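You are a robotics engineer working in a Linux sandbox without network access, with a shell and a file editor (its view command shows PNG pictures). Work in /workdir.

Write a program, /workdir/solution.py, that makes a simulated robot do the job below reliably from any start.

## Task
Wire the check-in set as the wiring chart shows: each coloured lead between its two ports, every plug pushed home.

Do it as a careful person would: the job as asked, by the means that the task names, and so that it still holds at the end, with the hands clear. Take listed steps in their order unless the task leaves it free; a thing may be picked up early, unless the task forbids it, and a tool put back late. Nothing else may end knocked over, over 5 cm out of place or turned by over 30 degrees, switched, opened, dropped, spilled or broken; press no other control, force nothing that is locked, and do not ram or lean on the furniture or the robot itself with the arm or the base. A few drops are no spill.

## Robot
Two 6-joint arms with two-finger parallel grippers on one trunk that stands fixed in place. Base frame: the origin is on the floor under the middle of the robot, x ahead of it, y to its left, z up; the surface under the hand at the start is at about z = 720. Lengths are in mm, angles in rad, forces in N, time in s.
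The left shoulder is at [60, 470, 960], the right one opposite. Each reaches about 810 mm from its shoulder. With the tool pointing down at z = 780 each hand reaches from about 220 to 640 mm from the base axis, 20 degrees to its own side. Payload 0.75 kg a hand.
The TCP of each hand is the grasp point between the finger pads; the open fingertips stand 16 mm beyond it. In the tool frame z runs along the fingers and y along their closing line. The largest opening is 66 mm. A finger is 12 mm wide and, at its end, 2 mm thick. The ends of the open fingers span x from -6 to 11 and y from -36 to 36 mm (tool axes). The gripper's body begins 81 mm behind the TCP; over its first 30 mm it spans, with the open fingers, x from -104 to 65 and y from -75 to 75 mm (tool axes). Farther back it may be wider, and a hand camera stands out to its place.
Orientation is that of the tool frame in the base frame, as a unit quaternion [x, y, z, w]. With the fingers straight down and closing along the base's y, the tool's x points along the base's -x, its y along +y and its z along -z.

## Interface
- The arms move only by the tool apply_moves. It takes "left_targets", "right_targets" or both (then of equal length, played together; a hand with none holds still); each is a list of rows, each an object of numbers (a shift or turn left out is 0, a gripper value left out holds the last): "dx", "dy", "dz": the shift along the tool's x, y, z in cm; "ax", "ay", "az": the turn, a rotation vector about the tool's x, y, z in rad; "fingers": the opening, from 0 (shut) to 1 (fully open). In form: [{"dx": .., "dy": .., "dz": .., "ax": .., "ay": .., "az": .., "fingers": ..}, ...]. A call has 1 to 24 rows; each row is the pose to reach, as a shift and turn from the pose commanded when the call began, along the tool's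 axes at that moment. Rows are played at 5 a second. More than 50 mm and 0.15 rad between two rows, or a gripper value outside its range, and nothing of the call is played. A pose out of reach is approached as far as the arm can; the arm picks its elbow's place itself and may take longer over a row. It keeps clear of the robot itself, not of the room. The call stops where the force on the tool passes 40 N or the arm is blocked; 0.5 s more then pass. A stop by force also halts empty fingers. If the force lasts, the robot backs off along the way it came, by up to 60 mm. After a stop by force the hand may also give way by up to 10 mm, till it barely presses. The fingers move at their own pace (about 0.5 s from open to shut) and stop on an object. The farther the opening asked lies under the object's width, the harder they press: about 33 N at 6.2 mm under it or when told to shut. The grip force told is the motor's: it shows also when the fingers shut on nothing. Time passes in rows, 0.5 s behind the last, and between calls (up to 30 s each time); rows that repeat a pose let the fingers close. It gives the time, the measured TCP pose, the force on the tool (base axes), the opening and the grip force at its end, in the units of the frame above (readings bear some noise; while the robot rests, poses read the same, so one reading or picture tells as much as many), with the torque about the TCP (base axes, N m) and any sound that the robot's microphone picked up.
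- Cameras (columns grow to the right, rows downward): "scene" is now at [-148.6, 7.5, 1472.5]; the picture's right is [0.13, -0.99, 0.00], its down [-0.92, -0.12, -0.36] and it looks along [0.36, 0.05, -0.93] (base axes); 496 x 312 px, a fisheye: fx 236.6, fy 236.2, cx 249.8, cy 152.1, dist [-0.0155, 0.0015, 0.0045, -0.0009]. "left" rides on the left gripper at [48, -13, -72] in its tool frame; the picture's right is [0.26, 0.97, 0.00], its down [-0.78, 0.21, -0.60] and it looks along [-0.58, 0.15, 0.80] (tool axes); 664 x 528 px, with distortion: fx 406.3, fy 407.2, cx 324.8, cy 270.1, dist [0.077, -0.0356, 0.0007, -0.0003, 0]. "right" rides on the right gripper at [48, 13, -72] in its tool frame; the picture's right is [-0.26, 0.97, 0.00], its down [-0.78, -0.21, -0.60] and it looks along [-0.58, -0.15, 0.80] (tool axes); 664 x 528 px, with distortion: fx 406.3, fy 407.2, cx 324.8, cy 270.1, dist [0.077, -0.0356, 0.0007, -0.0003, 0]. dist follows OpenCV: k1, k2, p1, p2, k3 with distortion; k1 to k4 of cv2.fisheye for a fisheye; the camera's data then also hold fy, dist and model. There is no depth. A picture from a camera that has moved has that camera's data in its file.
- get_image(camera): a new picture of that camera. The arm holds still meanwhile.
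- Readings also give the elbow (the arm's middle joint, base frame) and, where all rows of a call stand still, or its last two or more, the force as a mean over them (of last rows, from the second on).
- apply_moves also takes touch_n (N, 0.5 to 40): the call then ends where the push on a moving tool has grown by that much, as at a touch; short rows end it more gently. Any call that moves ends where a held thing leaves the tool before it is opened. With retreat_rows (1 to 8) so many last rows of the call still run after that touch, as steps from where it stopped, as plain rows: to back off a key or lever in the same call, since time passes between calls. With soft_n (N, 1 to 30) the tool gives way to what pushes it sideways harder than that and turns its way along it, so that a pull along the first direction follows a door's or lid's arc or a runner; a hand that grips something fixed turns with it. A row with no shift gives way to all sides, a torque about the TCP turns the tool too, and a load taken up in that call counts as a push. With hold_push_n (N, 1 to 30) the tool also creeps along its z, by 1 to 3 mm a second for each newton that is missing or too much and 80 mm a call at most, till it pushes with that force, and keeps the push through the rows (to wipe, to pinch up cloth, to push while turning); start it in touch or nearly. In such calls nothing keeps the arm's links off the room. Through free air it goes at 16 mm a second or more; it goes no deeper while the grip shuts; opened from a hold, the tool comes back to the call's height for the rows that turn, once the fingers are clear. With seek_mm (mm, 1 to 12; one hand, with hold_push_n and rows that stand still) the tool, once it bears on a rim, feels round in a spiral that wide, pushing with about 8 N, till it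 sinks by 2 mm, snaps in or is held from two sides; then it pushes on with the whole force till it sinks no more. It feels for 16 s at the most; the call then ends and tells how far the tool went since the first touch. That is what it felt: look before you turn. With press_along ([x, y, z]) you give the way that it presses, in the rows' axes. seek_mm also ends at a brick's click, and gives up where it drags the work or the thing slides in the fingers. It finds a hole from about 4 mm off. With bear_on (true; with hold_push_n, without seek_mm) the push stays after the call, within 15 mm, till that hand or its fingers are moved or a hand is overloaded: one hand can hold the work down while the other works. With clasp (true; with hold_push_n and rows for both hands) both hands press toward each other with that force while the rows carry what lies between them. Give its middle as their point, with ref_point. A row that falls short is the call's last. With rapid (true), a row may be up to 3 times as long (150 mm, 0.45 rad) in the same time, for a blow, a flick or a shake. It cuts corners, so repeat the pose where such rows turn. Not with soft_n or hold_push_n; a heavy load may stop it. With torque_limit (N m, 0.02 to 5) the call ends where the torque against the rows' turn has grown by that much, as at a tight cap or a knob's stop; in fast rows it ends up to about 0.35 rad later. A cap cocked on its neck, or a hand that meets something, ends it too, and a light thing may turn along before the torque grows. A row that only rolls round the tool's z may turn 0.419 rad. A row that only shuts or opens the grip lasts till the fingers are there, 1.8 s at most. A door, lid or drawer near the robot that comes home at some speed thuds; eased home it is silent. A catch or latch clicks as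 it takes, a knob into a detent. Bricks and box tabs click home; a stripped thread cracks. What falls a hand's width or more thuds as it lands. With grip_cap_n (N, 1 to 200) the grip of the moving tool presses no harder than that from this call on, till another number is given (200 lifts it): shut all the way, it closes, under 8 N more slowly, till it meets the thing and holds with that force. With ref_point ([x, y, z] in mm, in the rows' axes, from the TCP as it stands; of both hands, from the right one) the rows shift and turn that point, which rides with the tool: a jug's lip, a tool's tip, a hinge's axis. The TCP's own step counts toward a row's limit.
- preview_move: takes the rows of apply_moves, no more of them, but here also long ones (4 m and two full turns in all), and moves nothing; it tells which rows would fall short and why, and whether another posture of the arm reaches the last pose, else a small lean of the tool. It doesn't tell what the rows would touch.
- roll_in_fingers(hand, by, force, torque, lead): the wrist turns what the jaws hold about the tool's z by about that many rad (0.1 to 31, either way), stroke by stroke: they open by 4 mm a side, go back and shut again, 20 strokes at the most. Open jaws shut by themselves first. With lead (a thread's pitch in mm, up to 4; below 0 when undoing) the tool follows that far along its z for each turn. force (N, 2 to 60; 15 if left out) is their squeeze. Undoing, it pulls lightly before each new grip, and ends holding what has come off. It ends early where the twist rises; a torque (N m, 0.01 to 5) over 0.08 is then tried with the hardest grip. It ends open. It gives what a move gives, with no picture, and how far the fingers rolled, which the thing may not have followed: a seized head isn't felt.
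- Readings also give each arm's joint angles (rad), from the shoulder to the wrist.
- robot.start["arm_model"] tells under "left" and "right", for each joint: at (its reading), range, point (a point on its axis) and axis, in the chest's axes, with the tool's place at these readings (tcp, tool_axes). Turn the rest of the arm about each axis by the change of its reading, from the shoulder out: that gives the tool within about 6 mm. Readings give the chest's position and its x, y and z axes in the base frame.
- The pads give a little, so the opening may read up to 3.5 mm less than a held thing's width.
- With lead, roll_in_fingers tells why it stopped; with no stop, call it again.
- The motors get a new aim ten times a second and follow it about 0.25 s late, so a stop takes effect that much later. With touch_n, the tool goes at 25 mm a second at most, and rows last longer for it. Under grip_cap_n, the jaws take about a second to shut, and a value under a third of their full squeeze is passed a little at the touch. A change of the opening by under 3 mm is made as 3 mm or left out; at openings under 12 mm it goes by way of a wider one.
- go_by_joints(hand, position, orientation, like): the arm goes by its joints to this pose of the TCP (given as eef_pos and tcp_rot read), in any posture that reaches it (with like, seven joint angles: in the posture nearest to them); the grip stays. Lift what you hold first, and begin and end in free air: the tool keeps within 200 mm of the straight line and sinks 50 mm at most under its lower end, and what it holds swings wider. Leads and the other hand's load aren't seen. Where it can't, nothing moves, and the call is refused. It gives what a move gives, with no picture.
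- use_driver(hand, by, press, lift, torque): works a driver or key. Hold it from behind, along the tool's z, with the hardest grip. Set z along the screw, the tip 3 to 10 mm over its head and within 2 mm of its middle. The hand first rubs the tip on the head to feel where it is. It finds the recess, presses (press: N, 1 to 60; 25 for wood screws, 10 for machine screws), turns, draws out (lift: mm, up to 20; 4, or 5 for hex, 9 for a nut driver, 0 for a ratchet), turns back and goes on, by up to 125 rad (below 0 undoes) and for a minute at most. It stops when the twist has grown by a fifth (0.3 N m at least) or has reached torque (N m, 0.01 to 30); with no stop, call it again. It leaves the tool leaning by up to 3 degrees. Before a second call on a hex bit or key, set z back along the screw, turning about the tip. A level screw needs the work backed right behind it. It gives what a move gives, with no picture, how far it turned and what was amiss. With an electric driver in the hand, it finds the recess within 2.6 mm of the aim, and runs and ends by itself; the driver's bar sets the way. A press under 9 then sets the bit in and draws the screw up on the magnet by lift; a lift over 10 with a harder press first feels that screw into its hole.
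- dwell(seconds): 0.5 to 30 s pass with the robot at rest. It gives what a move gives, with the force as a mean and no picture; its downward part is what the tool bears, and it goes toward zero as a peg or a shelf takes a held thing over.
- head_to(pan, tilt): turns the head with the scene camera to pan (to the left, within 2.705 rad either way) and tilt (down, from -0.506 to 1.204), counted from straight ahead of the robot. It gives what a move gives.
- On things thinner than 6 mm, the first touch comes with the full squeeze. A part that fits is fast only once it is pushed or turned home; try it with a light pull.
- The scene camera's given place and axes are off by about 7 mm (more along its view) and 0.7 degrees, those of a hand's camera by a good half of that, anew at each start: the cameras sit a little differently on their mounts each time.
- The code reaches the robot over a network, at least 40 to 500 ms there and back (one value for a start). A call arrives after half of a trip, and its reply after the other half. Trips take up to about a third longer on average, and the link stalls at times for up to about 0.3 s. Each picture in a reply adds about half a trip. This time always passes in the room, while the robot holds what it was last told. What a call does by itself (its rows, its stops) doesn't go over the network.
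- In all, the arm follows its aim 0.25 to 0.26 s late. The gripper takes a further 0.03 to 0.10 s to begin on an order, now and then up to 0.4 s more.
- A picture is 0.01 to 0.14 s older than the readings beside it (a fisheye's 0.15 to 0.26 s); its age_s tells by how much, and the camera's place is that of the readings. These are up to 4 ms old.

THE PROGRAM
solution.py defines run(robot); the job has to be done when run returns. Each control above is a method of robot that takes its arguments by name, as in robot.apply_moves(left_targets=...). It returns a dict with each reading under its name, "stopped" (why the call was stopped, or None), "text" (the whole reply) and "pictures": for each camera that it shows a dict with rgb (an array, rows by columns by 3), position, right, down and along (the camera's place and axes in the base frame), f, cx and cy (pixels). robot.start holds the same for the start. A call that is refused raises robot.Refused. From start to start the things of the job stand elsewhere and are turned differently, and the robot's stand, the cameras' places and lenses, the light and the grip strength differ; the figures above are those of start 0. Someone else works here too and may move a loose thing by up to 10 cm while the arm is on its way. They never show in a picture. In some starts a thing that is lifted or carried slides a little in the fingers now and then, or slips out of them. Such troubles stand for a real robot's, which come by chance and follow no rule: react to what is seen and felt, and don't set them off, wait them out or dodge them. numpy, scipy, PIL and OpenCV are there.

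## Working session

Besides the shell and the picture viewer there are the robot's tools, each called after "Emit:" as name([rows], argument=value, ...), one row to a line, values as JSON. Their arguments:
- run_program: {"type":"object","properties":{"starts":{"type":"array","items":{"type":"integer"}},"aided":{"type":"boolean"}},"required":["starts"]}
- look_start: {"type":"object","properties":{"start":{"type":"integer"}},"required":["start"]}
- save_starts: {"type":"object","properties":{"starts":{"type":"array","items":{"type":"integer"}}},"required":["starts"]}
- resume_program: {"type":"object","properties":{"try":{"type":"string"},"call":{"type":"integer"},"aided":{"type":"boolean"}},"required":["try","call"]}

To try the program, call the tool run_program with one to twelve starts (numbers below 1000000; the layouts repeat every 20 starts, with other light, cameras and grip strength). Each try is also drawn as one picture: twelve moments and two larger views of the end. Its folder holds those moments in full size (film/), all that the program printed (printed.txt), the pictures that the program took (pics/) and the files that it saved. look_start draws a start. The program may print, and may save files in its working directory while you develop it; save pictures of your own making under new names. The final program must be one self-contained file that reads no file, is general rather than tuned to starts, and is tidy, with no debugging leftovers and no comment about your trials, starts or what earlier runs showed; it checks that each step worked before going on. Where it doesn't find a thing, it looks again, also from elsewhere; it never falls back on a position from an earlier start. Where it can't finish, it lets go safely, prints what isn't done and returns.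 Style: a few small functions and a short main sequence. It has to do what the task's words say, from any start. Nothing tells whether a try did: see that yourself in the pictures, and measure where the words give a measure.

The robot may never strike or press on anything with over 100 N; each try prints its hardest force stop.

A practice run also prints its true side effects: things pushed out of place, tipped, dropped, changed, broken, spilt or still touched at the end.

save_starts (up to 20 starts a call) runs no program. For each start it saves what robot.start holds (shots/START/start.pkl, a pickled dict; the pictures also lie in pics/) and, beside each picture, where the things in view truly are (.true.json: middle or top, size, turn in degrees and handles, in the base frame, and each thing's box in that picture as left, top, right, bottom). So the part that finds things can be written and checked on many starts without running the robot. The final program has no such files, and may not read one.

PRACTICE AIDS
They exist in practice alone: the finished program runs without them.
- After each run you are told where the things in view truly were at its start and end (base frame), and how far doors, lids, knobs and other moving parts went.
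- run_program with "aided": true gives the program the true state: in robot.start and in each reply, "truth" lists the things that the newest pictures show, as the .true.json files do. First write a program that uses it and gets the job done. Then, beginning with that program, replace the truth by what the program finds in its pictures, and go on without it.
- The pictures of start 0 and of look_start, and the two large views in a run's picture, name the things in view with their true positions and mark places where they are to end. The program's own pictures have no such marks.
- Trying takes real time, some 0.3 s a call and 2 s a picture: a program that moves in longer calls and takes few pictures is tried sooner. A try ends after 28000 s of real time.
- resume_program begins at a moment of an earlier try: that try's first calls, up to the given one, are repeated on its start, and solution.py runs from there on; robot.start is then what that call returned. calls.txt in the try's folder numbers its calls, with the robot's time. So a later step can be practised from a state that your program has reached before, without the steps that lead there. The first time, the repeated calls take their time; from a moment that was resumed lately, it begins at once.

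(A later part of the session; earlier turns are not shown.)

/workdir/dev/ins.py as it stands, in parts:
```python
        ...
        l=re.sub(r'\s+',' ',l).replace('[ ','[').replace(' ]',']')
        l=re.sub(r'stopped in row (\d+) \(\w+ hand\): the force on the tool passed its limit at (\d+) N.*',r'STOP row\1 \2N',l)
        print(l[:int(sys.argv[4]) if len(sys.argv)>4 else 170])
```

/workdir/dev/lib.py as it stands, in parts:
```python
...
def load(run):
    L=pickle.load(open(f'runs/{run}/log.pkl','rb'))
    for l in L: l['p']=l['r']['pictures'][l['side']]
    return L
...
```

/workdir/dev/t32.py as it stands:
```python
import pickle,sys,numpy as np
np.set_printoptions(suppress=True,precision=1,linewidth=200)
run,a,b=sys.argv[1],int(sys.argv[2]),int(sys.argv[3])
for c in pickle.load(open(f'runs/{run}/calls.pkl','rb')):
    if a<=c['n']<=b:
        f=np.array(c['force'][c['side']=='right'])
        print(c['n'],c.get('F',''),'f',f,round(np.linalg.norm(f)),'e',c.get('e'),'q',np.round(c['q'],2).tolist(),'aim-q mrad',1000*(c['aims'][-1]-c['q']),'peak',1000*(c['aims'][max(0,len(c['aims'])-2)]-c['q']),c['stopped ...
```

View /workdir/runs/036_start52/film.png

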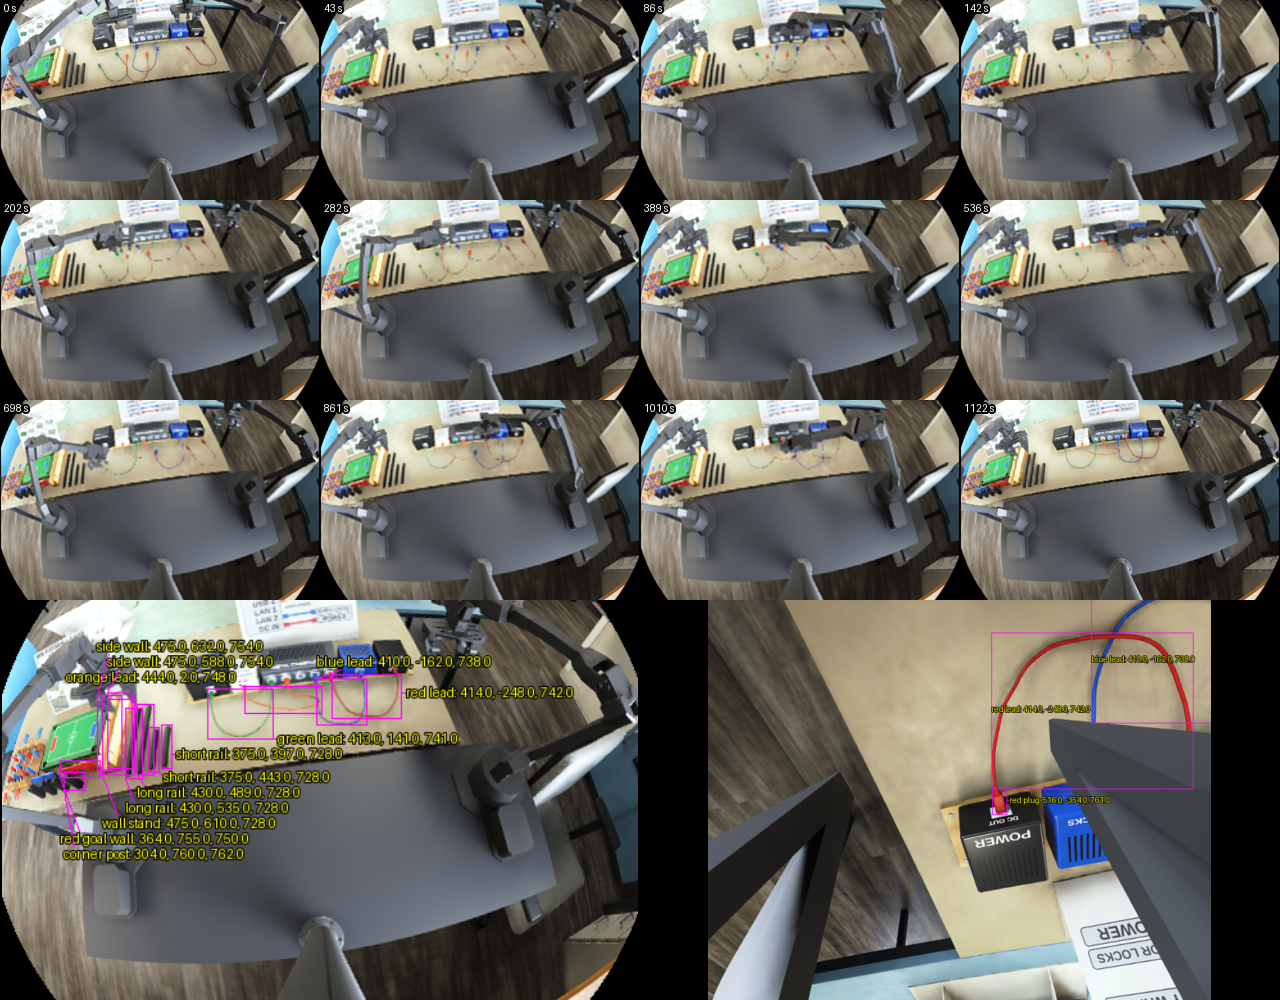

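```bash
cd /workdir; ls runs/036_start53; cat > dev/t34.py <<'E'
import pickle,sys,glob,numpy as np,collections
Y={'PRINTER':288.5,'KEY WRITER':178.1,'USB 1':92,'USB 2':46,'LAN 2':-46,'DC IN':-92,'DOOR LOCKS':-190,'POWER':-304}
for d in sys.argv[1:]:
    try: L=pickle.load(open(d+'/log.pkl','rb'))
    except: continue
    R=collections.defaultdict(list)
    for l in L:
        if not l['truth']: continue
        o=np.array([481 if l['state'][0]<506 else 531,-50 if l['state'][1]>-75 else -100,720])
        for t in l['truth']:
            if t['name'].endswith('plug'):
                c=np.array(t['centre'])-o
                for p in l['seated']:
                    if abs(c[1]-Y[p])<4 and abs(c[2]-41)<4 and c[0]>-25:
                        v=(int(c[0])+(12 if p in('LAN 2','DOOR LOCKS') else 15),int(t['tilt']-90),int(t['yaw']+90))
                        if not R[p] or R[p][-1]!=v: R[p].append(v)
    if R: print(d[5:],' | '.join(p[:3]+p[-1]+' '+'>'.join('%d,%d,%d'%v for v in R[p][-3:][-1:]) for p in Y))
E
python3 dev/t34.py runs/0[12]*_start* runs/036* | tail -50
```

```text
calls.pkl
calls.txt
film
film.png
log.pkl
log.txt
pics
printed.txt
solution.py
011_start0 PRIR -3,4,2 | KEYR -2,2,0 | USB1 -1,1,-2 | USB2 -1,-3,1 | LAN2 -1,-1,-1 | DC N 0,0,0 | DOOS 0,0,-1 | POWR -2,-3,0
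011_start1 PRIR -5,8,5 | KEYR 0,0,1 | USB1 -4,4,-2 | USB2 -1,2,1 | LAN2 0,-1,0 | DC N -4,4,-11 | DOOS -1,0,-2 | POWR 0,-1,0
011_start2 PRIR 0,1,0 | KEYR 0,0,0 | USB1 0,0,-1 | USB2 0,1,0 | LAN2 -3,0,-1 | DC N 0,0,0 | DOOS -1,-2,0 | POWR 0,-4,0
011_start3 PRIR  | KEYR -1,-2,1 | USB1 0,0,0 | USB2 -2,2,5 | LAN2 0,-2,0 | DC N 0,1,0 | DOOS 0,0,-1 | POWR 0,1,0
012_start2 PRIR 0,1,0 | KEYR  | USB1  | USB2 0,0,0 | LAN2  | DC N 0,0,0 | DOOS  | POWR 
013_start2 PRIR 0,1,0 | KEYR  | USB1  | USB2 0,0,0 | LAN2  | DC N 0,0,0 | DOOS  | POWR 
014_start0 PRIR 0,-2,1 | KEYR 0,1,0 | USB1 0,1,0 | USB2 -2,0,1 | LAN2 0,0,0 | DC N 0,0,0 | DOOS 0,0,0 | POWR 0,-1,0
014_start1 PRIR 0,0,0 | KEYR -2,2,3 | USB1 0,2,-1 | USB2 -2,-3,5 | LAN2 0,0,0 | DC N 0,1,0 | DOOS 0,0,0 | POWR 0,-3,2
014_start2 PRIR 0,0,0 | KEYR 0,1,0 | USB1 0,0,0 | USB2 0,1,0 | LAN2 0,0,0 | DC N 0,0,1 | DOOS 0,0,0 | POWR -1,1,0
014_start3 PRIR 0,1,0 | KEYR 0,1,1 | USB1 0,1,-1 | USB2 -1,3,2 | LAN2  | DC N 0,0,1 | DOOS 0,0,0 | POWR 0,1,-1
015_start1 PRIR 0,1,0 | KEYR 0,0,0 | USB1 0,0,0 | USB2 0,1,0 | LAN2 0,0,0 | DC N 0,1,0 | DOOS 0,0,0 | POWR 0,0,0
015_start3 PRIR 0,1,0 | KEYR -1,5,0 | USB1 0,1,0 | USB2 0,0,2 | LAN2 0,0,0 | DC N 0,0,0 | DOOS 0,0,0 | POWR 0,0,0
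016_start10 PRIR 0,1,0 | KEYR 0,1,0 | USB1 0,1,0 | USB2 0,0,0 | LAN2 0,0,0 | DC N 0,0,0 | DOOS 0,0,0 | POWR 0,0,0
016_start11 PRIR 0,0,0 | KEYR 0,1,0 | USB1 0,0,0 | USB2 0,1,0 | LAN2 0,0,0 | DC N 0,1,1 | DOOS 0,-2,0 | POWR 0,0,0
016_start12 PRIR 0,1,0 | KEYR 0,1,0 | USB1 0,1,0 | USB2 0,0,0 | LAN2 0,0,-1 | DC N 0,1,0 | DOOS 0,-2,0 | POWR 0,1,0
016_start13 PRIR 0,0,0 | KEYR 0,1,0 | USB1 0,0,0 | USB2 0,1,0 | LAN2 0,0,0 | DC N  | DOOS 0,-2,0 | POWR 
016_start14 PRIR 0,0,0 | KEYR 0,1,0 | USB1 0,1,0 | USB2 0,0,0 | LAN2 0,0,0 | DC N 0,1,0 | DOOS 0,0,0 | POWR 0,0,0
016_start15 PRIR 0,0,0 | KEYR 0,1,0 | USB1 0,1,0 | USB2 0,1,0 | LAN2 0,0,0 | DC N 0,1,0 | DOOS 0,0,0 | POWR 0,-2,0
016_start4 PRIR 0,0,0 | KEYR 0,0,0 | USB1 0,1,0 | USB2 0,1,0 | LAN2 0,0,0 | DC N 0,-3,0 | DOOS 0,0,0 | POWR 0,0,0
016_start5 PRIR 0,0,0 | KEYR 0,1,0 | USB1 0,0,-1 | USB2 0,2,-1 | LAN2 0,0,0 | DC N 0,0,0 | DOOS 0,0,0 | POWR 0,0,0
016_start6 PRIR 0,1,0 | KEYR 0,1,0 | USB1 0,0,0 | USB2 0,0,0 | LAN2 0,0,0 | DC N 0,1,0 | DOOS 0,-1,0 | POWR 0,1,-1
016_start7 PRIR 0,1,0 | KEYR 0,1,0 | USB1 0,1,0 | USB2 0,0,2 | LAN2 0,0,0 | DC N 0,1,0 | DOOS 0,0,0 | POWR 0,0,0
016_start8 PRIR 0,0,0 | KEYR 0,1,0 | USB1 0,-1,0 | USB2 -1,0,4 | LAN2 -1,-1,3 | DC N 0,2,0 | DOOS -1,-1,-3 | POWR 0,-2,0
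016_start9 PRIR 0,0,0 | KEYR 0,0,0 | USB1 0,0,0 | USB2 0,1,0 | LAN2 0,1,-1 | DC N 0,0,0 | DOOS 0,0,0 | POWR 0,0,-1
036_start52 PRIR 0,0,0 | KEYR -1,0,3 | USB1 0,0,-2 | USB2 0,2,2 | LAN2 0,0,0 | DC N -1,0,1 | DOOS 0,1,-1 | POWR 0,0,0
036_start53 PRIR 0,0,0 | KEYR 0,2,0 | USB1 0,0,-1 | USB2 0,2,0 | LAN2 0,1,0 | DC N 0,1,0 | DOOS 0,1,0 | POWR -1,1,-1
036_start54 PRIR 0,0,0 | KEYR 0,1,0 | USB1 -1,2,-2 | USB2 0,1,0 | LAN2 -1,1,0 | DC N 0,1,1 | DOOS 0,0,0 | POWR 0,0,0
036_start56 PRIR 0,1,0 | KEYR 0,1,0 | USB1 0,1,-1 | USB2 0,1,0 | LAN2 0,1,0 | DC N 0,0,0 | DOOS 0,1,0 | POWR 0,0,0
```

```bash
cd /workdir; for s in 52 54 56; do echo == $s; grep -h "press [2-4]\|REPLY\|ENTER\|MEASURE" runs/036_start$s/log.txt | awk '/ENTER/{c++} {print}' | sed 's/the force on the tool passed its limit at//; s/(the readings.*//; s/; the commanded.*//' | cut -c1-130 | grep -v "press 20 (" | head -58; done
```

```text
== 52
[97] ENTER DOOR LOCKS True
[99]    press 20 [0, 0] TRUE [-19.    0.3   0. ] tilt 91 turn -89.0 [ 6.4 -0.5 -0.3] [-0.  -0.3  0.7] 14.8
[101]    press 26 [-1, 0] TRUE [-15.    0.7   0. ] tilt 91 turn -89.0 [10.3  0.1 -0.4] [ 0.2 -1.2  0.8] 14.8
[102]    REPLY heard: snap
[103]    press 28 [-3, 0] TRUE [-12.    0.7  -1. ] tilt 92 turn -90.0 [13.4  0.1  0.2] [ 0.1 -3.3  0.1] 14.8
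[105]    press 29 [-3, 0] TRUE [-12.    0.6  -1. ] tilt 92 turn -90.0 [13.5  0.   0.1] [-0.1 -2.9  0.2] 14.8
[110] MEASURE DOOR LOCKS [-1.2  0.   0.5  0.4 -5.8 -0.3] 0.78
[185] ENTER KEY WRITER True
[186]    REPLY heard: snap
[187]    press 20 [0, 0] TRUE [-15.   -0.3  -1. ] tilt 93 turn -90.0 [ 6.6 -0.1 -0.1] [-0.4 -0.  -0.1] 12.9
[189]    press 26 [0, 0] TRUE [-15.   -0.2  -1. ] tilt 93 turn -90.0 [ 6.8 -0.1 -0.3] [-0.   0.  -0.5] 12.9
[194] MEASURE KEY WRITER [-0.   0.2  0.1  0.7 -2.4  0.3] 0.92
[269] ENTER USB 2 True
[271]    press 20 [0, 0] TRUE [-19.   -0.3   0. ] tilt 91 turn -90.0 [ 5.  -0.7 -0.9] [ 0.1 -0.1  0.1] 15.9
[272]    REPLY heard: snap | stopped in row 4 (right hand): the arm was blocked
[273]    press 26 [-1, 0] TRUE [-15.    0.4  -1. ] tilt 92 turn -90.0 [ 9.1 -0.  -0.6] [-0.4 -1.2  0.1] 15.9
[274]    REPLY stopped in row 4 (right hand): the arm was blocked
[275]    press 28 [-1, 0] TRUE [-15.    0.4  -1. ] tilt 92 turn -90.0 [ 9.1  0.2 -0.6] [ 0.1 -1.5  0.6] 15.9
[280] MEASURE USB 2 [-0.2 -0.2 -0.1 -0.1 -2.  -0. ] 0.71
[424] ENTER USB 1 True
[426]    press 20 [0, 0] TRUE [-19.  -1.   1.] tilt 87 turn -91.0 [ 5.7 -0.3  0.5] [-0.1 -0.6 -0.4] 15.9
[427]    REPLY heard: snap | stopped in row 6 (left hand): the arm was blocked
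[428]    press 26 [-1, 0] TRUE [-15.   -0.7   1. ] tilt 88 turn -91.0 [9.4 0.  0.3] [-0.2 -1.8 -0.3] 15.9
[429]    REPLY stopped in row 4 (left hand): the arm was blocked
[430]    press 28 [-1, 0] TRUE [-15.   -0.7   1. ] tilt 88 turn -91.0 [ 9.4 -0.1  0.4] [ 0.1 -1.9 -0.8] 15.9
[435] MEASURE USB 1 [-0.3  0.4 -0.   0.2  2.1 -0.5] 0.85
[511] ENTER PRINTER True
[512]    REPLY heard: snap
[513]    press 20 [0, 0] TRUE [-15.   -0.4   0. ] tilt 90 turn -90.0 [ 5.8 -0.2 -0.2] [-0.1 -0.2 -0.2] 12.9
[515]    press 26 [0, 0] TRUE [-15.   -0.2   0. ] tilt 90 turn -90.0 [ 6.4  0.1 -0.6] [-0.   0.   0.1] 12.9
[517]    press 28 [0, 0] TRUE [-15.   -0.4   0. ] tilt 90 turn -90.0 [ 6.3  0.  -0.5] [ 0.   0.1 -0.2] 12.9
[522] MEASURE PRINTER [-0.2  0.3  0.1  0.6 -0.1  0.4] 0.71
[589] ENTER DC IN True
[591]    press 20 [0, 0] TRUE [-20.    0.4   1. ] tilt 88 turn -90.0 [ 4.4 -0.2 -1.2] [-0.1 -0.1  0.2] 11.8
[592]    REPLY heard: snap
[593]    press 26 [-1, 0] TRUE [-16.    0.6   0. ] tilt 89 turn -90.0 [ 8.4 -0.  -1.3] [ 0.1 -1.3  0.5] 11.8
[595]    press 28 [-1, 0] TRUE [-16.    0.7   1. ] tilt 89 turn -90.0 [ 8.5  0.1 -1.1] [-0.1 -1.1  0.7] 11.8
[600] MEASURE DC IN [-1.2 -0.2  0.4  0.4 -3.8  0.4] 0.71
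[666] ENTER POWER True
[668]    press 20 [0, 0] TRUE [-17.    0.5   0. ] tilt 90 turn -89.0 [ 6.4 -0.1 -0.4] [-0.1 -0.2  0.5] 11.8
[669]    REPLY heard: snap
[670]    press 26 [-1, 0] TRUE [-15.    0.6   0. ] tilt 90 turn -90.0 [ 8.7 -0.1 -0.6] [-0.2 -0.8  0.2] 11.8
[672]    press 28 [-1, 0] TRUE [-15.    0.6   0. ] tilt 90 turn -90.0 [ 8.8  0.1 -0.9] [-0.2 -0.5  0.1] 11.8
[677] MEASURE POWER [-0.2  0.1 -0.  -0.2 -0.8  0.4] 0.92
[739] ENTER LAN 2 True
[741]    press 20 [0, 0] TRUE [-17.   -0.4   1. ] tilt 87 turn -90.0 [ 9.3 -0.6  0.2] [-0.1  0.  -0.1] 14.8
[742]    REPLY heard: snap
[743]    press 26 [-1, 0] TRUE [-12.    0.2   0. ] tilt 90 turn -90.0 [13.9  0.3 -0.5] [-0.5 -1.   0.4] 14.8
[744]    REPLY stopped in row 5 (right hand): the arm was blocked
[745]    press 28 [-1, 0] TRUE [-12.   -0.1   0. ] tilt 90 turn -90.0 [13.8 -0.1 -0.3] [-0.6 -1.   0.7] 14.8
[750] MEASURE LAN 2 [ 0.3 -0.2 -0.  -0.4 -1.7  0.6] 0.68
[752] MEASURE POWER [-0.2  0.2 -0.  -0.1 -0.3  0.5] 0.82
[754] MEASURE DOOR LOCKS [-0.8  0.2 -0.1 -0.1  0.5 -1.2] 0.79
[756] MEASURE DC IN [-1.4 -0.2  0.  -0.4 -1.5  0.9] 0.74
[758] MEASURE LAN 2 [-0.2 -0.1  0.6 -0.4 -4.9  0.8] 0.66
[760] MEASURE USB 2 [-1.   0.   0.1  0.5 -0.7  2.2] 0.8
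[763] MEASURE USB 1 [-0.5  0.4 -0.   0.2  0.  -1.2] 0.88
[765] MEASURE KEY WRITER [ 0.4 -0.2 -0.1  0.  -1.5  2.8] 0.89
== 54
[104] ENTER KEY WRITER True
[105]    REPLY heard: snap
[106]    press 20 [0, 0] TRUE [-15.   -0.5   0. ] tilt 91 turn -90.0 [ 6.5 -0.1 -0.4] [-0.  -0.  -0.2] 12.9
[108]    press 26 [0, 0] TRUE [-15.   -0.4   0. ] tilt 90 turn -90.0 [ 6.7  0.  -0.7] [0.1 0.2 0. ] 12.9
[113] MEASURE KEY WRITER [ 1.1  0.9  0.   0.1 -0.3  0.1] 0.83
[186] ENTER USB 2 True
[187]    REPLY heard: snap
[188]    press 20 [0, 0] TRUE [-16.    0.2   0. ] tilt 90 turn -89.0 [ 7.9 -0.1 -0.8] [-0.2 -0.2  0.5] 15.9
[189]    REPLY stopped in row 5 (right hand): the arm was blocked
[190]    press 26 [0, 0] TRUE [-15.    0.3   0. ] tilt 90 turn -89.0 [ 9.1  0.2 -0.7] [ 0.  -0.1  0.4] 15.9
[191]    REPLY stopped in row 4 (right hand): the arm was blocked
[192]    press 28 [0, 0] TRUE [-15.    0.2   0. ] tilt 90 turn -89.0 [ 9.1  0.  -0.7] [ 0.  -0.1  0.5] 15.9
[197] MEASURE USB 2 [-0.2 -0.2  0.   0.1 -0.3  0.4] 0.84
[272] ENTER DC IN True
[274]    press 20 [0, 0] TRUE [-19.   -0.2   1. ] tilt 87 turn -90.0 [ 5.8 -0.2 -0. ] [-0.1  0.1  0.6] 11.7
[275]    REPLY heard: snap
[276]    press 26 [-1, 0] TRUE [-15.   0.   1.] tilt 88 turn -90.0 [ 9.5  0.3 -0.2] [ 0.1 -1.   0.2] 11.7
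[278]    press 28 [-1, 0] TRUE [-15.   -0.3   1. ] tilt 88 turn -90.0 [ 9.7 -0.1 -0.4] [ 0.  -0.7 -0.1] 11.7
[283] MEASURE DC IN [ 0.1 -0.1 -0.   0.  -0.2  0. ] 0.76
[357] ENTER POWER True
[359]    press 20 [0, 0] TRUE [-20.    0.3   1. ] tilt 86 turn -90.0 [ 4.2 -0.1 -0.4] [ 0.  -0.1  0.4] 11.7
[361]    press 26 [-1, 0] TRUE [-17.    0.4   1. ] tilt 87 turn -90.0 [ 7.7  0.  -0.9] [-0.1 -1.   0.1] 11.7
[362]    REPLY heard: snap
[363]    press 28 [-3, 0] TRUE [-15.    0.4   0. ] tilt 90 turn -90.0 [10.  -0.2 -1. ] [-0.2 -2.8  0.1] 11.7
[365]    press 29 [-3, 0] TRUE [-15.    0.6   0. ] tilt 90 turn -90.0 [ 9.9  0.1 -1.1] [-0.2 -2.6  0.2] 11.7
[370] MEASURE POWER [-0.2  0.   0.1 -0.1 -0.2  0.2] 0.82
[440] ENTER USB 1 True
[442]    press 20 [0, 0] TRUE [-19.   -0.9   0. ] tilt 91 turn -91.0 [ 5.2 -0.1 -0.8] [ 0.1 -0.2 -0.5] 15.9
[443]    REPLY heard: snap | stopped in row 5 (left hand): the arm was blocked
[444]    press 26 [-1, 0] TRUE [-16.   -0.8  -1. ] tilt 92 turn -91.0 [ 8.6 -0.  -0.7] [-0.1 -1.3 -0.6] 15.9
[445]    REPLY stopped in row 5 (left hand): the arm was blocked
[446]    press 28 [-1, 0] TRUE [-16.   -0.8  -1. ] tilt 92 turn -91.0 [ 9.  -0.1 -0.7] [ 0.  -1.6 -0.8] 15.9
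[451] MEASURE USB 1 [-1.3  0.4 -0.1  0.1 -1.  -0.3] 0.67
[526] ENTER PRINTER True
[527]    REPLY heard: snap
[528]    press 20 [0, 0] TRUE [-16.   -0.4   0. ] tilt 89 turn -90.0 [ 5.6  0.  -0.2] [ 0.3  0.4 -0.5] 12.9
[530]    press 26 [0, 0] TRUE [-15.   -0.5   0. ] tilt 90 turn -90.0 [ 6.5  0.1 -0.4] [ 0.3  0.3 -0. ] 12.9
[532]    press 28 [0, 0] TRUE [-15.   -0.5   0. ] tilt 90 turn -90.0 [ 6.7 -0.1 -0.7] [ 0.3  0.4 -0.4] 12.9
[537] MEASURE PRINTER [-0.8  0.4  0.1  0.4  1.1  0.9] 0.72
[602] ENTER DOOR LOCKS True
[604]    press 20 [0, 0] TRUE [-14.    0.7   0. ] tilt 89 turn -90.0 [10.8 -0.1  0.3] [ 0.2 -0.2 -0.4] 14.7
[605]    REPLY heard: snap
[606]    press 26 [-1, 0] TRUE [-12.    0.8   0. ] tilt 90 turn -90.0 [13.2  0.2 -0.1] [ 0.1 -0.8 -0.3] 14.7
[608]    press 28 [-1, 0] TRUE [-12.    0.5   0. ] tilt 90 turn -90.0 [13.2 -0.  -0.2] [-0.4 -0.8 -0.4] 14.7
[613] MEASURE DOOR LOCKS [-0.1  0.   0.1  0.2 -3.   0.5] 0.68
[677] ENTER LAN 2 True
[679]    press 20 [0, 0] TRUE [-16.    0.6   0. ] tilt 90 turn -90.0 [ 9.4  0.4 -0.4] [ 0.1 -0.5 -0. ] 14.7
[680]    REPLY heard: snap
[681]    press 26 [-1, 0] TRUE [-13.    0.2   0. ] tilt 91 turn -90.0 [13.  -0.  -0.6] [-0.3 -1.2  0.4] 14.7
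[682]    REPLY stopped in row 4 (right hand):  40 N 
[683]    press 28 [-1, 0] TRUE [-12.    0.3   0. ] tilt 91 turn -90.0 [13.1  0.2 -0.6] [-0.7 -1.1  0.4] 14.7
[688] MEASURE LAN 2 [-0.4 -0.1 -0.1 -0.6 -2.2  0.6] 0.79
[690] MEASURE POWER [-0.4  0.   0.1 -0.5 -1.2 -0.2] 0.73
[692] MEASURE DOOR LOCKS [-0.5 -0.  -0.1  0.1  0.7 -0.2] 0.75
[694] MEASURE DC IN [-0.6 -0.3  0.1  0.  -0.7  0.5] 0.58
[696] MEASURE LAN 2 [-0.6 -0.1 -0.1 -0.4 -0.9  0.4] 0.75
[698] MEASURE USB 2 [-0.4 -0.2 -0.   0.1 -0.5  0.2] 0.8
[700] MEASURE USB 1 [-1.3  0.6 -0.   0.1 -1.  -1. ] 0.82
== 56
[102] ENTER PRINTER True
[104]    press 20 [0, 0] TRUE [-18.   -0.8   0. ] tilt 89 turn -90.0 [3.6 0.  0. ] [-0.2  0.1 -0.2] 12.8
[105]    REPLY heard: snap
[106]    press 26 [-1, 0] TRUE [-15.   -0.8   0. ] tilt 90 turn -90.0 [ 6.7  0.5 -0.4] [ 0.1 -0.9 -0.3] 12.8
[108]    press 28 [-1, 0] TRUE [-15.   -1.3   0. ] tilt 90 turn -90.0 [ 6.9 -0.  -0.7] [ 0.1 -0.8 -0.4] 12.8
[113] MEASURE PRINTER [-0.4  0.2  0.1  0.2  0.4 -0. ] 0.92
[187] ENTER USB 1 True
[189]    press 20 [0, 0] TRUE [-20.   -0.5   0. ] tilt 89 turn -90.0 [ 4.4  0.2 -0.8] [-0.2  0.1 -0.7] 15.8
[190]    REPLY heard: snap | stopped in row 5 (left hand): the arm was blocked
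[191]    press 26 [-1, 0] TRUE [-16.   -0.7   0. ] tilt 91 turn -91.0 [ 7.6 -0.3 -0.5] [-0.2 -1.3 -0.9] 15.8
[192]    REPLY stopped in row 4 (left hand): the arm was blocked
[193]    press 28 [-1, 0] TRUE [-15.   -0.4   0. ] tilt 91 turn -91.0 [ 8.9  0.2 -0.7] [ 0.2 -1.3 -1. ] 15.8
[194]    REPLY stopped in row 4 (left hand): the arm was blocked
[195]    press 29 [-1, 0] TRUE [-15.   -0.6   0. ] tilt 91 turn -91.0 [ 9.  -0.1 -0.7] [ 0.3 -1.3 -1.2] 15.8
[200] MEASURE USB 1 [-0.2  0.4 -0.  -0.1 -1.  -0.6] 0.93
[271] ENTER USB 2 True
[273]    press 20 [0, 0] TRUE [-18.  -0.   0.] tilt 90 turn -90.0 [ 5.7 -0.1 -0.3] [ 0.2 -0.3  0.4] 15.8
[274]    REPLY heard: snap | stopped in row 4 (right hand): the arm was blocked
[275]    press 26 [-1, 0] TRUE [-15.   0.   0.] tilt 91 turn -90.0 [ 9.1 -0.2 -0.6] [ 0.2 -1.2  0.4] 15.8
[276]    REPLY stopped in row 4 (right hand): the arm was blocked
[277]    press 28 [-1, 0] TRUE [-15.    0.2   0. ] tilt 91 turn -90.0 [ 9.3  0.1 -0.8] [ 0.1 -1.   0.2] 15.8
[282] MEASURE USB 2 [-1.1  0.   0.5  0.5  0.1  0.3] 0.93
[355] ENTER KEY WRITER True
[357]    press 20 [0, 0] TRUE [-17.   -0.7   0. ] tilt 90 turn -91.0 [ 4.8 -0.1 -0.4] [-0.5  0.  -0.7] 12.8
[358]    REPLY heard: snap
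[359]    press 26 [-1, 0] TRUE [-15.   -0.7   0. ] tilt 90 turn -90.0 [ 6.8 -0.1 -0.2] [-0.5 -0.7 -0.2] 12.8
[361]    press 28 [-1, 0] TRUE [-15.   -0.5   0. ] tilt 91 turn -90.0 [ 6.9 -0.1 -0.3] [-0.3 -0.9 -0.3] 12.8
[366] MEASURE KEY WRITER [ 0.1  0.5  0.  -0.  -0.   0.5] 0.98
[433] ENTER LAN 2 True
[435]    press 20 [0, 0] TRUE [-15.    0.4   0. ] tilt 91 turn -90.0 [10.3  0.   0. ] [ 0.1 -0.5  0.9] 14.8
[436]    REPLY heard: snap
[437]    press 26 [-1, 0] TRUE [-12.    0.4   0. ] tilt 91 turn -90.0 [12.9  0.1  0.1] [-0.3 -1.   0.4] 14.8
[438]    REPLY stopped in row 5 (right hand): the arm was blocked
[439]    press 28 [-1, 0] TRUE [-12.    0.3   0. ] tilt 91 turn -90.0 [13.   0.   0.1] [-0.6 -1.   0.5] 14.8
[444] MEASURE LAN 2 [-0.8 -0.1  0.1 -0.  -0.1 -0. ] 0.95
[508] ENTER DOOR LOCKS True
[510]    press 20 [0, 0] TRUE [-15.    0.1   0. ] tilt 90 turn -90.0 [9.7 0.  0.3] [0.2 0.  0. ] 14.8
[511]    REPLY heard: snap
[512]    press 26 [-1, 0] TRUE [-12.    0.1   0. ] tilt 91 turn -90.0 [13.6  0.  -0. ] [-0.1 -1.1  0.1] 14.8
[514]    press 28 [-1, 0] TRUE [-12.   0.   0.] tilt 91 turn -90.0 [15.  -0.3 -0.3] [-0.4 -1.2  0.2] 14.8
[515]    REPLY stopped in row 5 (right hand):  40 N 
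[516]    press 29 [-1, 0] TRUE [-12.    0.4   0. ] tilt 91 turn -90.0 [15.5  0.4 -0.6] [-0.4 -0.9  0.5] 14.8
[521] MEASURE DOOR LOCKS [-0.3  0.  -0.1 -0.1  1.2  0.4] 0.96
[540]    REPLY stopped in row 1 (right hand):  50 N 
[588] ENTER POWER True
[590]    press 20 [0, 0] TRUE [-20.    0.1   0. ] tilt 89 turn -90.0 [ 3.8 -0.2 -1. ] [0.2 0.2 0. ] 11.9
[591]    REPLY heard: snap
[592]    press 26 [-1, 0] TRUE [-16.    0.3   0. ] tilt 89 turn -90.0 [ 8.  -0.  -0.5] [ 0.1 -1.   0.1] 11.9
[594]    press 28 [-1, 0] TRUE [-15.    0.3   0. ] tilt 89 turn -90.0 [ 9.6 -0.2 -0.8] [ 0.1 -0.9  0.1] 11.9
[596]    press 29 [-1, 0] TRUE [-15.    0.5   0. ] tilt 90 turn -90.0 [ 9.8 -0.  -1.1] [ 0.1 -0.5  0. ] 11.9
[601] MEASURE POWER [-0.3 -0.   0.   0.2  1.  -0.4] 0.94
[663] ENTER DC IN True
[665]    press 20 [0, 0] TRUE [-20.    0.1   0. ] tilt 89 turn -90.0 [ 4.4  0.  -0.9] [ 0.  -0.1  0.3] 11.9
[666]    REPLY heard: snap
[667]    press 26 [-1, 0] TRUE [-15.   0.   0.] tilt 90 turn -90.0 [ 9.1  0.  -0.8] [ 0.2 -1.1  0.4] 11.9
[669]    press 28 [-1, 0] TRUE [-15.   0.   0.] tilt 90 turn -90.0 [ 9.5 -0.1 -0.8] [-0.3 -0.7  0.2] 11.9
[674] MEASURE DC IN [-0.1 -0.  -0.   0.1  0.6 -0.1] 0.96
[676] MEASURE POWER [-0.4 -0.   0.   0.   0.9 -0.4] 1.0
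```

```bash
cd /workdir; grep -n "^\[5[3-4][0-9]\]\|^\[529\]" runs/036_start56/log.txt | cut -c1-260; python3 dev/t32.py 036_start56 530 545 | cut -c1-170; python3 - <<'E'
import pickle,numpy as np
np.set_printoptions(suppress=True,precision=2,linewidth=200)
for c in pickle.load(open('/workdir/runs/036_start56/calls.pkl','rb')):
    if 536<=c['n']<=542: print(c['n'],c['tool'][:3,3],len(c['aims']),c['aims'][0],c['aims'][-1],c['lag'][:6])
E
grep -h "passed its limit\|blocked" -A1 runs/02[49]_start*/log.txt | grep -v "passed its\|blocked\|^--" | grep -v press | cut -c1-120 | head -20
```

```text
232:[529] OVER {('green', 'orange'): 6}
233:[529] SEARCH from 521 [('rDC', [-125, -356, -27], 1.0), ('rDC', [-66, -237, -26], 0.98)]
234:[529] LAND Landing(along=0, across=0, height=0, opening=28.9) 5.0
235:[529] PICK [529] r20 rDC [-125, -356, -27]
236:[537]   refit (52, 54) [-0.1  0.4  0.2 -0.2 -0.   0.1] tips [-16.6   0.8  18.3]
237:[539]   refit (48, 53) [-0.   0.7  0.1  0.3  0.1  0.2] tips [-14.9   2.1   0.2]
238:[540]    REPLY stopped in row 1 (right hand): the force on the tool passed its limit at 50 N (the readings are from after the stop); the commanded pose is now the measured one
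239:[543]   nose [-127.2  -60.4  -13.6   -0.4   -0.3  -28.1] in [ 10.2  -0.3 -13.2   0.2   0.4  -0.4] (38, 38) 1 m 0 True True w 11.9 truth [-148. -354.   27.] est [-147.4 -353.6   27.3] tilt 90
240:[543] PICKED True 11.9 (38, 38)
241:[545]   nose [-43.2   1.8  37.9  -0.1   0.3   0. ] in [  9.9  -0.1 -12.9   0.1   0.3  -0.3] (35, 38) 1 m 13 True True w 11.9 truth [ -67. -303.   79.] est [ -66.1 -302.2   79. ] tilt 89
242:[547]   nose [-31.6   1.2   8.1  -0.   -0.2   0.6] in [ 10.2  -0.1 -13.    0.2   0.   -0.2] (36, 38) 1 m 22 True True w 11.9 truth [ -55. -303.   49.] est [ -54.5 -303.    49. ] tilt 90
243:[549]   nose [-20.6  -0.9   7.3  -0.   -0.    0.1] in [ 10.   -0.1 -12.9   0.1   0.1  -0.1] (35, 39) 1 m 20 True True w 11.9 truth [ -44. -305.   48.] est [ -43.5 -305.    48.3] tilt 89
530  f [ 6.3  3.1 -2.5] 7 e None q [0.46, -0.06, 2.5, -0.26, 0.58, 1.15] aim-q mrad [-6.6 -1.3 -0.1  0.9  4.7 -6. ] peak [-6.6 -1.3 -0.1  0.9  4.7 -6. ] False
531  f [ 2.  -0.6  3.7] 4 e None q [0.54, 0.11, 2.58, -0.85, 0.39, 1.8] aim-q mrad [ 3.2  9.7  8.9  0.4  0.5 -0.7] peak [ 3.2  9.7  8.9  0.4  0.5 -0.7] False
533  f [-7.2 -1.1  3.8] 8 e None q [0.42, 0.15, 2.52, -0.82, 0.35, 1.65] aim-q mrad [  0.5   5.3 -11.6  16.4  13.5 -13.1] peak [  0.5   5.3 -11.6  16.4  13.5 -13.1] False
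534  f [-5.1 -2.7  5. ] 8 e None q [0.43, 0.3, 2.51, -1.23, 0.28, 2.09] aim-q mrad [  5.1  10.7  -9.2  20.1   8.  -17. ] peak [  5.1  10.7  -9.2  20.1   8.  -17. ] False
535  f [-5.2 -1.6  4.7] 7 e None q [0.42, 0.31, 2.51, -1.19, 0.28, 2.05] aim-q mrad [-1.2  5.7 -0.8 -1.4  6.3  1.9] peak [-1.2  5.7 -0.8 -1.4  6.3  1.9] False
536  f [ 5.8  2.2 -5.6] 8 e None q [0.42, 0.3, 2.51, -1.19, 0.28, 2.05] aim-q mrad [  6.8  -8.5  11.4 -11.3   8.   15.2] peak [  6.8  -8.5  11.4 -11.3   8.   15.2] False
538  f [-10.6  -3.1  20.5] 23 e None q [0.43, 0.38, 2.5, -1.49, 0.26, 2.37] aim-q mrad [ 4.8 15.5 -4.9  6.1  5.6 -8.4] peak [ 4.8 15.5 -4.9  6.1  5.6 -8.4] False
540  f [-1.2 -1.2  0.8] 2 e None q [0.43, 0.38, 2.51, -1.49, 0.28, 2.37] aim-q mrad [ 5.9 16.4 -9.6  1.2 -8.3 -4.4] peak [ 5.9 16.4 -9.6  1.2 -8.3 -4.4] True
541  f [-0.3 -0.3 -0.1] 0 e None q [0.42, 0.38, 2.51, -1.5, 0.28, 2.38] aim-q mrad [  2.1   0.6  -1.2  13.9   0.1 -16. ] peak [  2.1   0.6  -1.2  13.9   0.1 -16. ] False
542  f [ 4.9  1.9 -7.6] 9 e None q [0.43, 0.28, 2.54, -1.24, 0.3, 2.12] aim-q mrad [  6.9 -12.3   3.1   9.6   8.6 -12.2] peak [  6.9 -12.3   3.1   9.6   8.6 -12.2] False
544  f [-7.3 -1.7  1.5] 8 e None q [0.39, 0.24, 2.25, -0.38, 0.35, 0.73] aim-q mrad [ -3.4   1.7 -11.    1.4  -1.7  -8.5] peak [ -3.4   1.7 -11.    1.4  -1.7  -8.5] False
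536 [-136.27 -349.99   36.79] 2 [ 0.43  0.3   2.52 -1.2   0.29  2.07] [ 0.43  0.3   2.52 -1.2   0.29  2.07] [ 0.    0.   -0.    0.01  0.01 -0.01]
538 [-134.06 -348.81   18.65] 5 [ 0.43  0.33  2.52 -1.26  0.28  2.13] [ 0.43  0.4   2.5  -1.49  0.27  2.36] [ 0.   -0.    0.    0.    0.01 -0.  ]
540 [-135.3  -352.46   18.96] 4 [ 0.43  0.4   2.5  -1.49  0.27  2.36] [ 0.43  0.4   2.5  -1.49  0.27  2.36] [ 0.   -0.    0.    0.    0.01 -0.  ]
541 [-134.89 -352.95   19.17] 4 [ 0.43  0.38  2.51 -1.49  0.28  2.37] [ 0.43  0.38  2.51 -1.49  0.28  2.37] [ 0.   -0.    0.    0.    0.01 -0.  ]
542 [-143.2  -355.54   40.42] 5 [ 0.43  0.36  2.53 -1.46  0.29  2.34] [ 0.44  0.27  2.54 -1.23  0.31  2.11] [ 0.   -0.    0.    0.    0.01 -0.  ]
```

```bash
cd /workdir; python3 - <<'E'
import pickle,glob,re,numpy as np
np.set_printoptions(suppress=True,precision=1,linewidth=200)
F=[]
for d in sorted(glob.glob('runs/02[469]_start*')+glob.glob('runs/036*')):
    try: C={c['n']:c for c in pickle.load(open(d+'/calls.pkl','rb'))}
    except: continue
    for l in open(d+'/log.txt'):
        m=re.match(r'\[(\d+)\] PICKED True',l)
        if m:
            n=int(m[1]); g=n-2
            if g in C and g-2 in C:
                f=lambda c:c['force'][c['side']=='right'][2]
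                F.append((f(C[g-2]),f(C[g]),C[g]['tool'][2,3]-C[g-2]['tool'][2,3]))
F=np.array(F); print(len(F)); print(np.percentile(F,[0,5,25,50,75,90,95,99,100],axis=0).T)
E
```

```text
262
[[ 2.3  5.   7.5  9.4 11.6 13.8 14.8 18.8 20.7]
 [ 1.   3.8  6.1  7.4 10.  12.3 14.  16.9 19.3]
 [-1.8 -0.5 -0.2  0.   0.2  0.4  0.5  0.8  1.1]]
```

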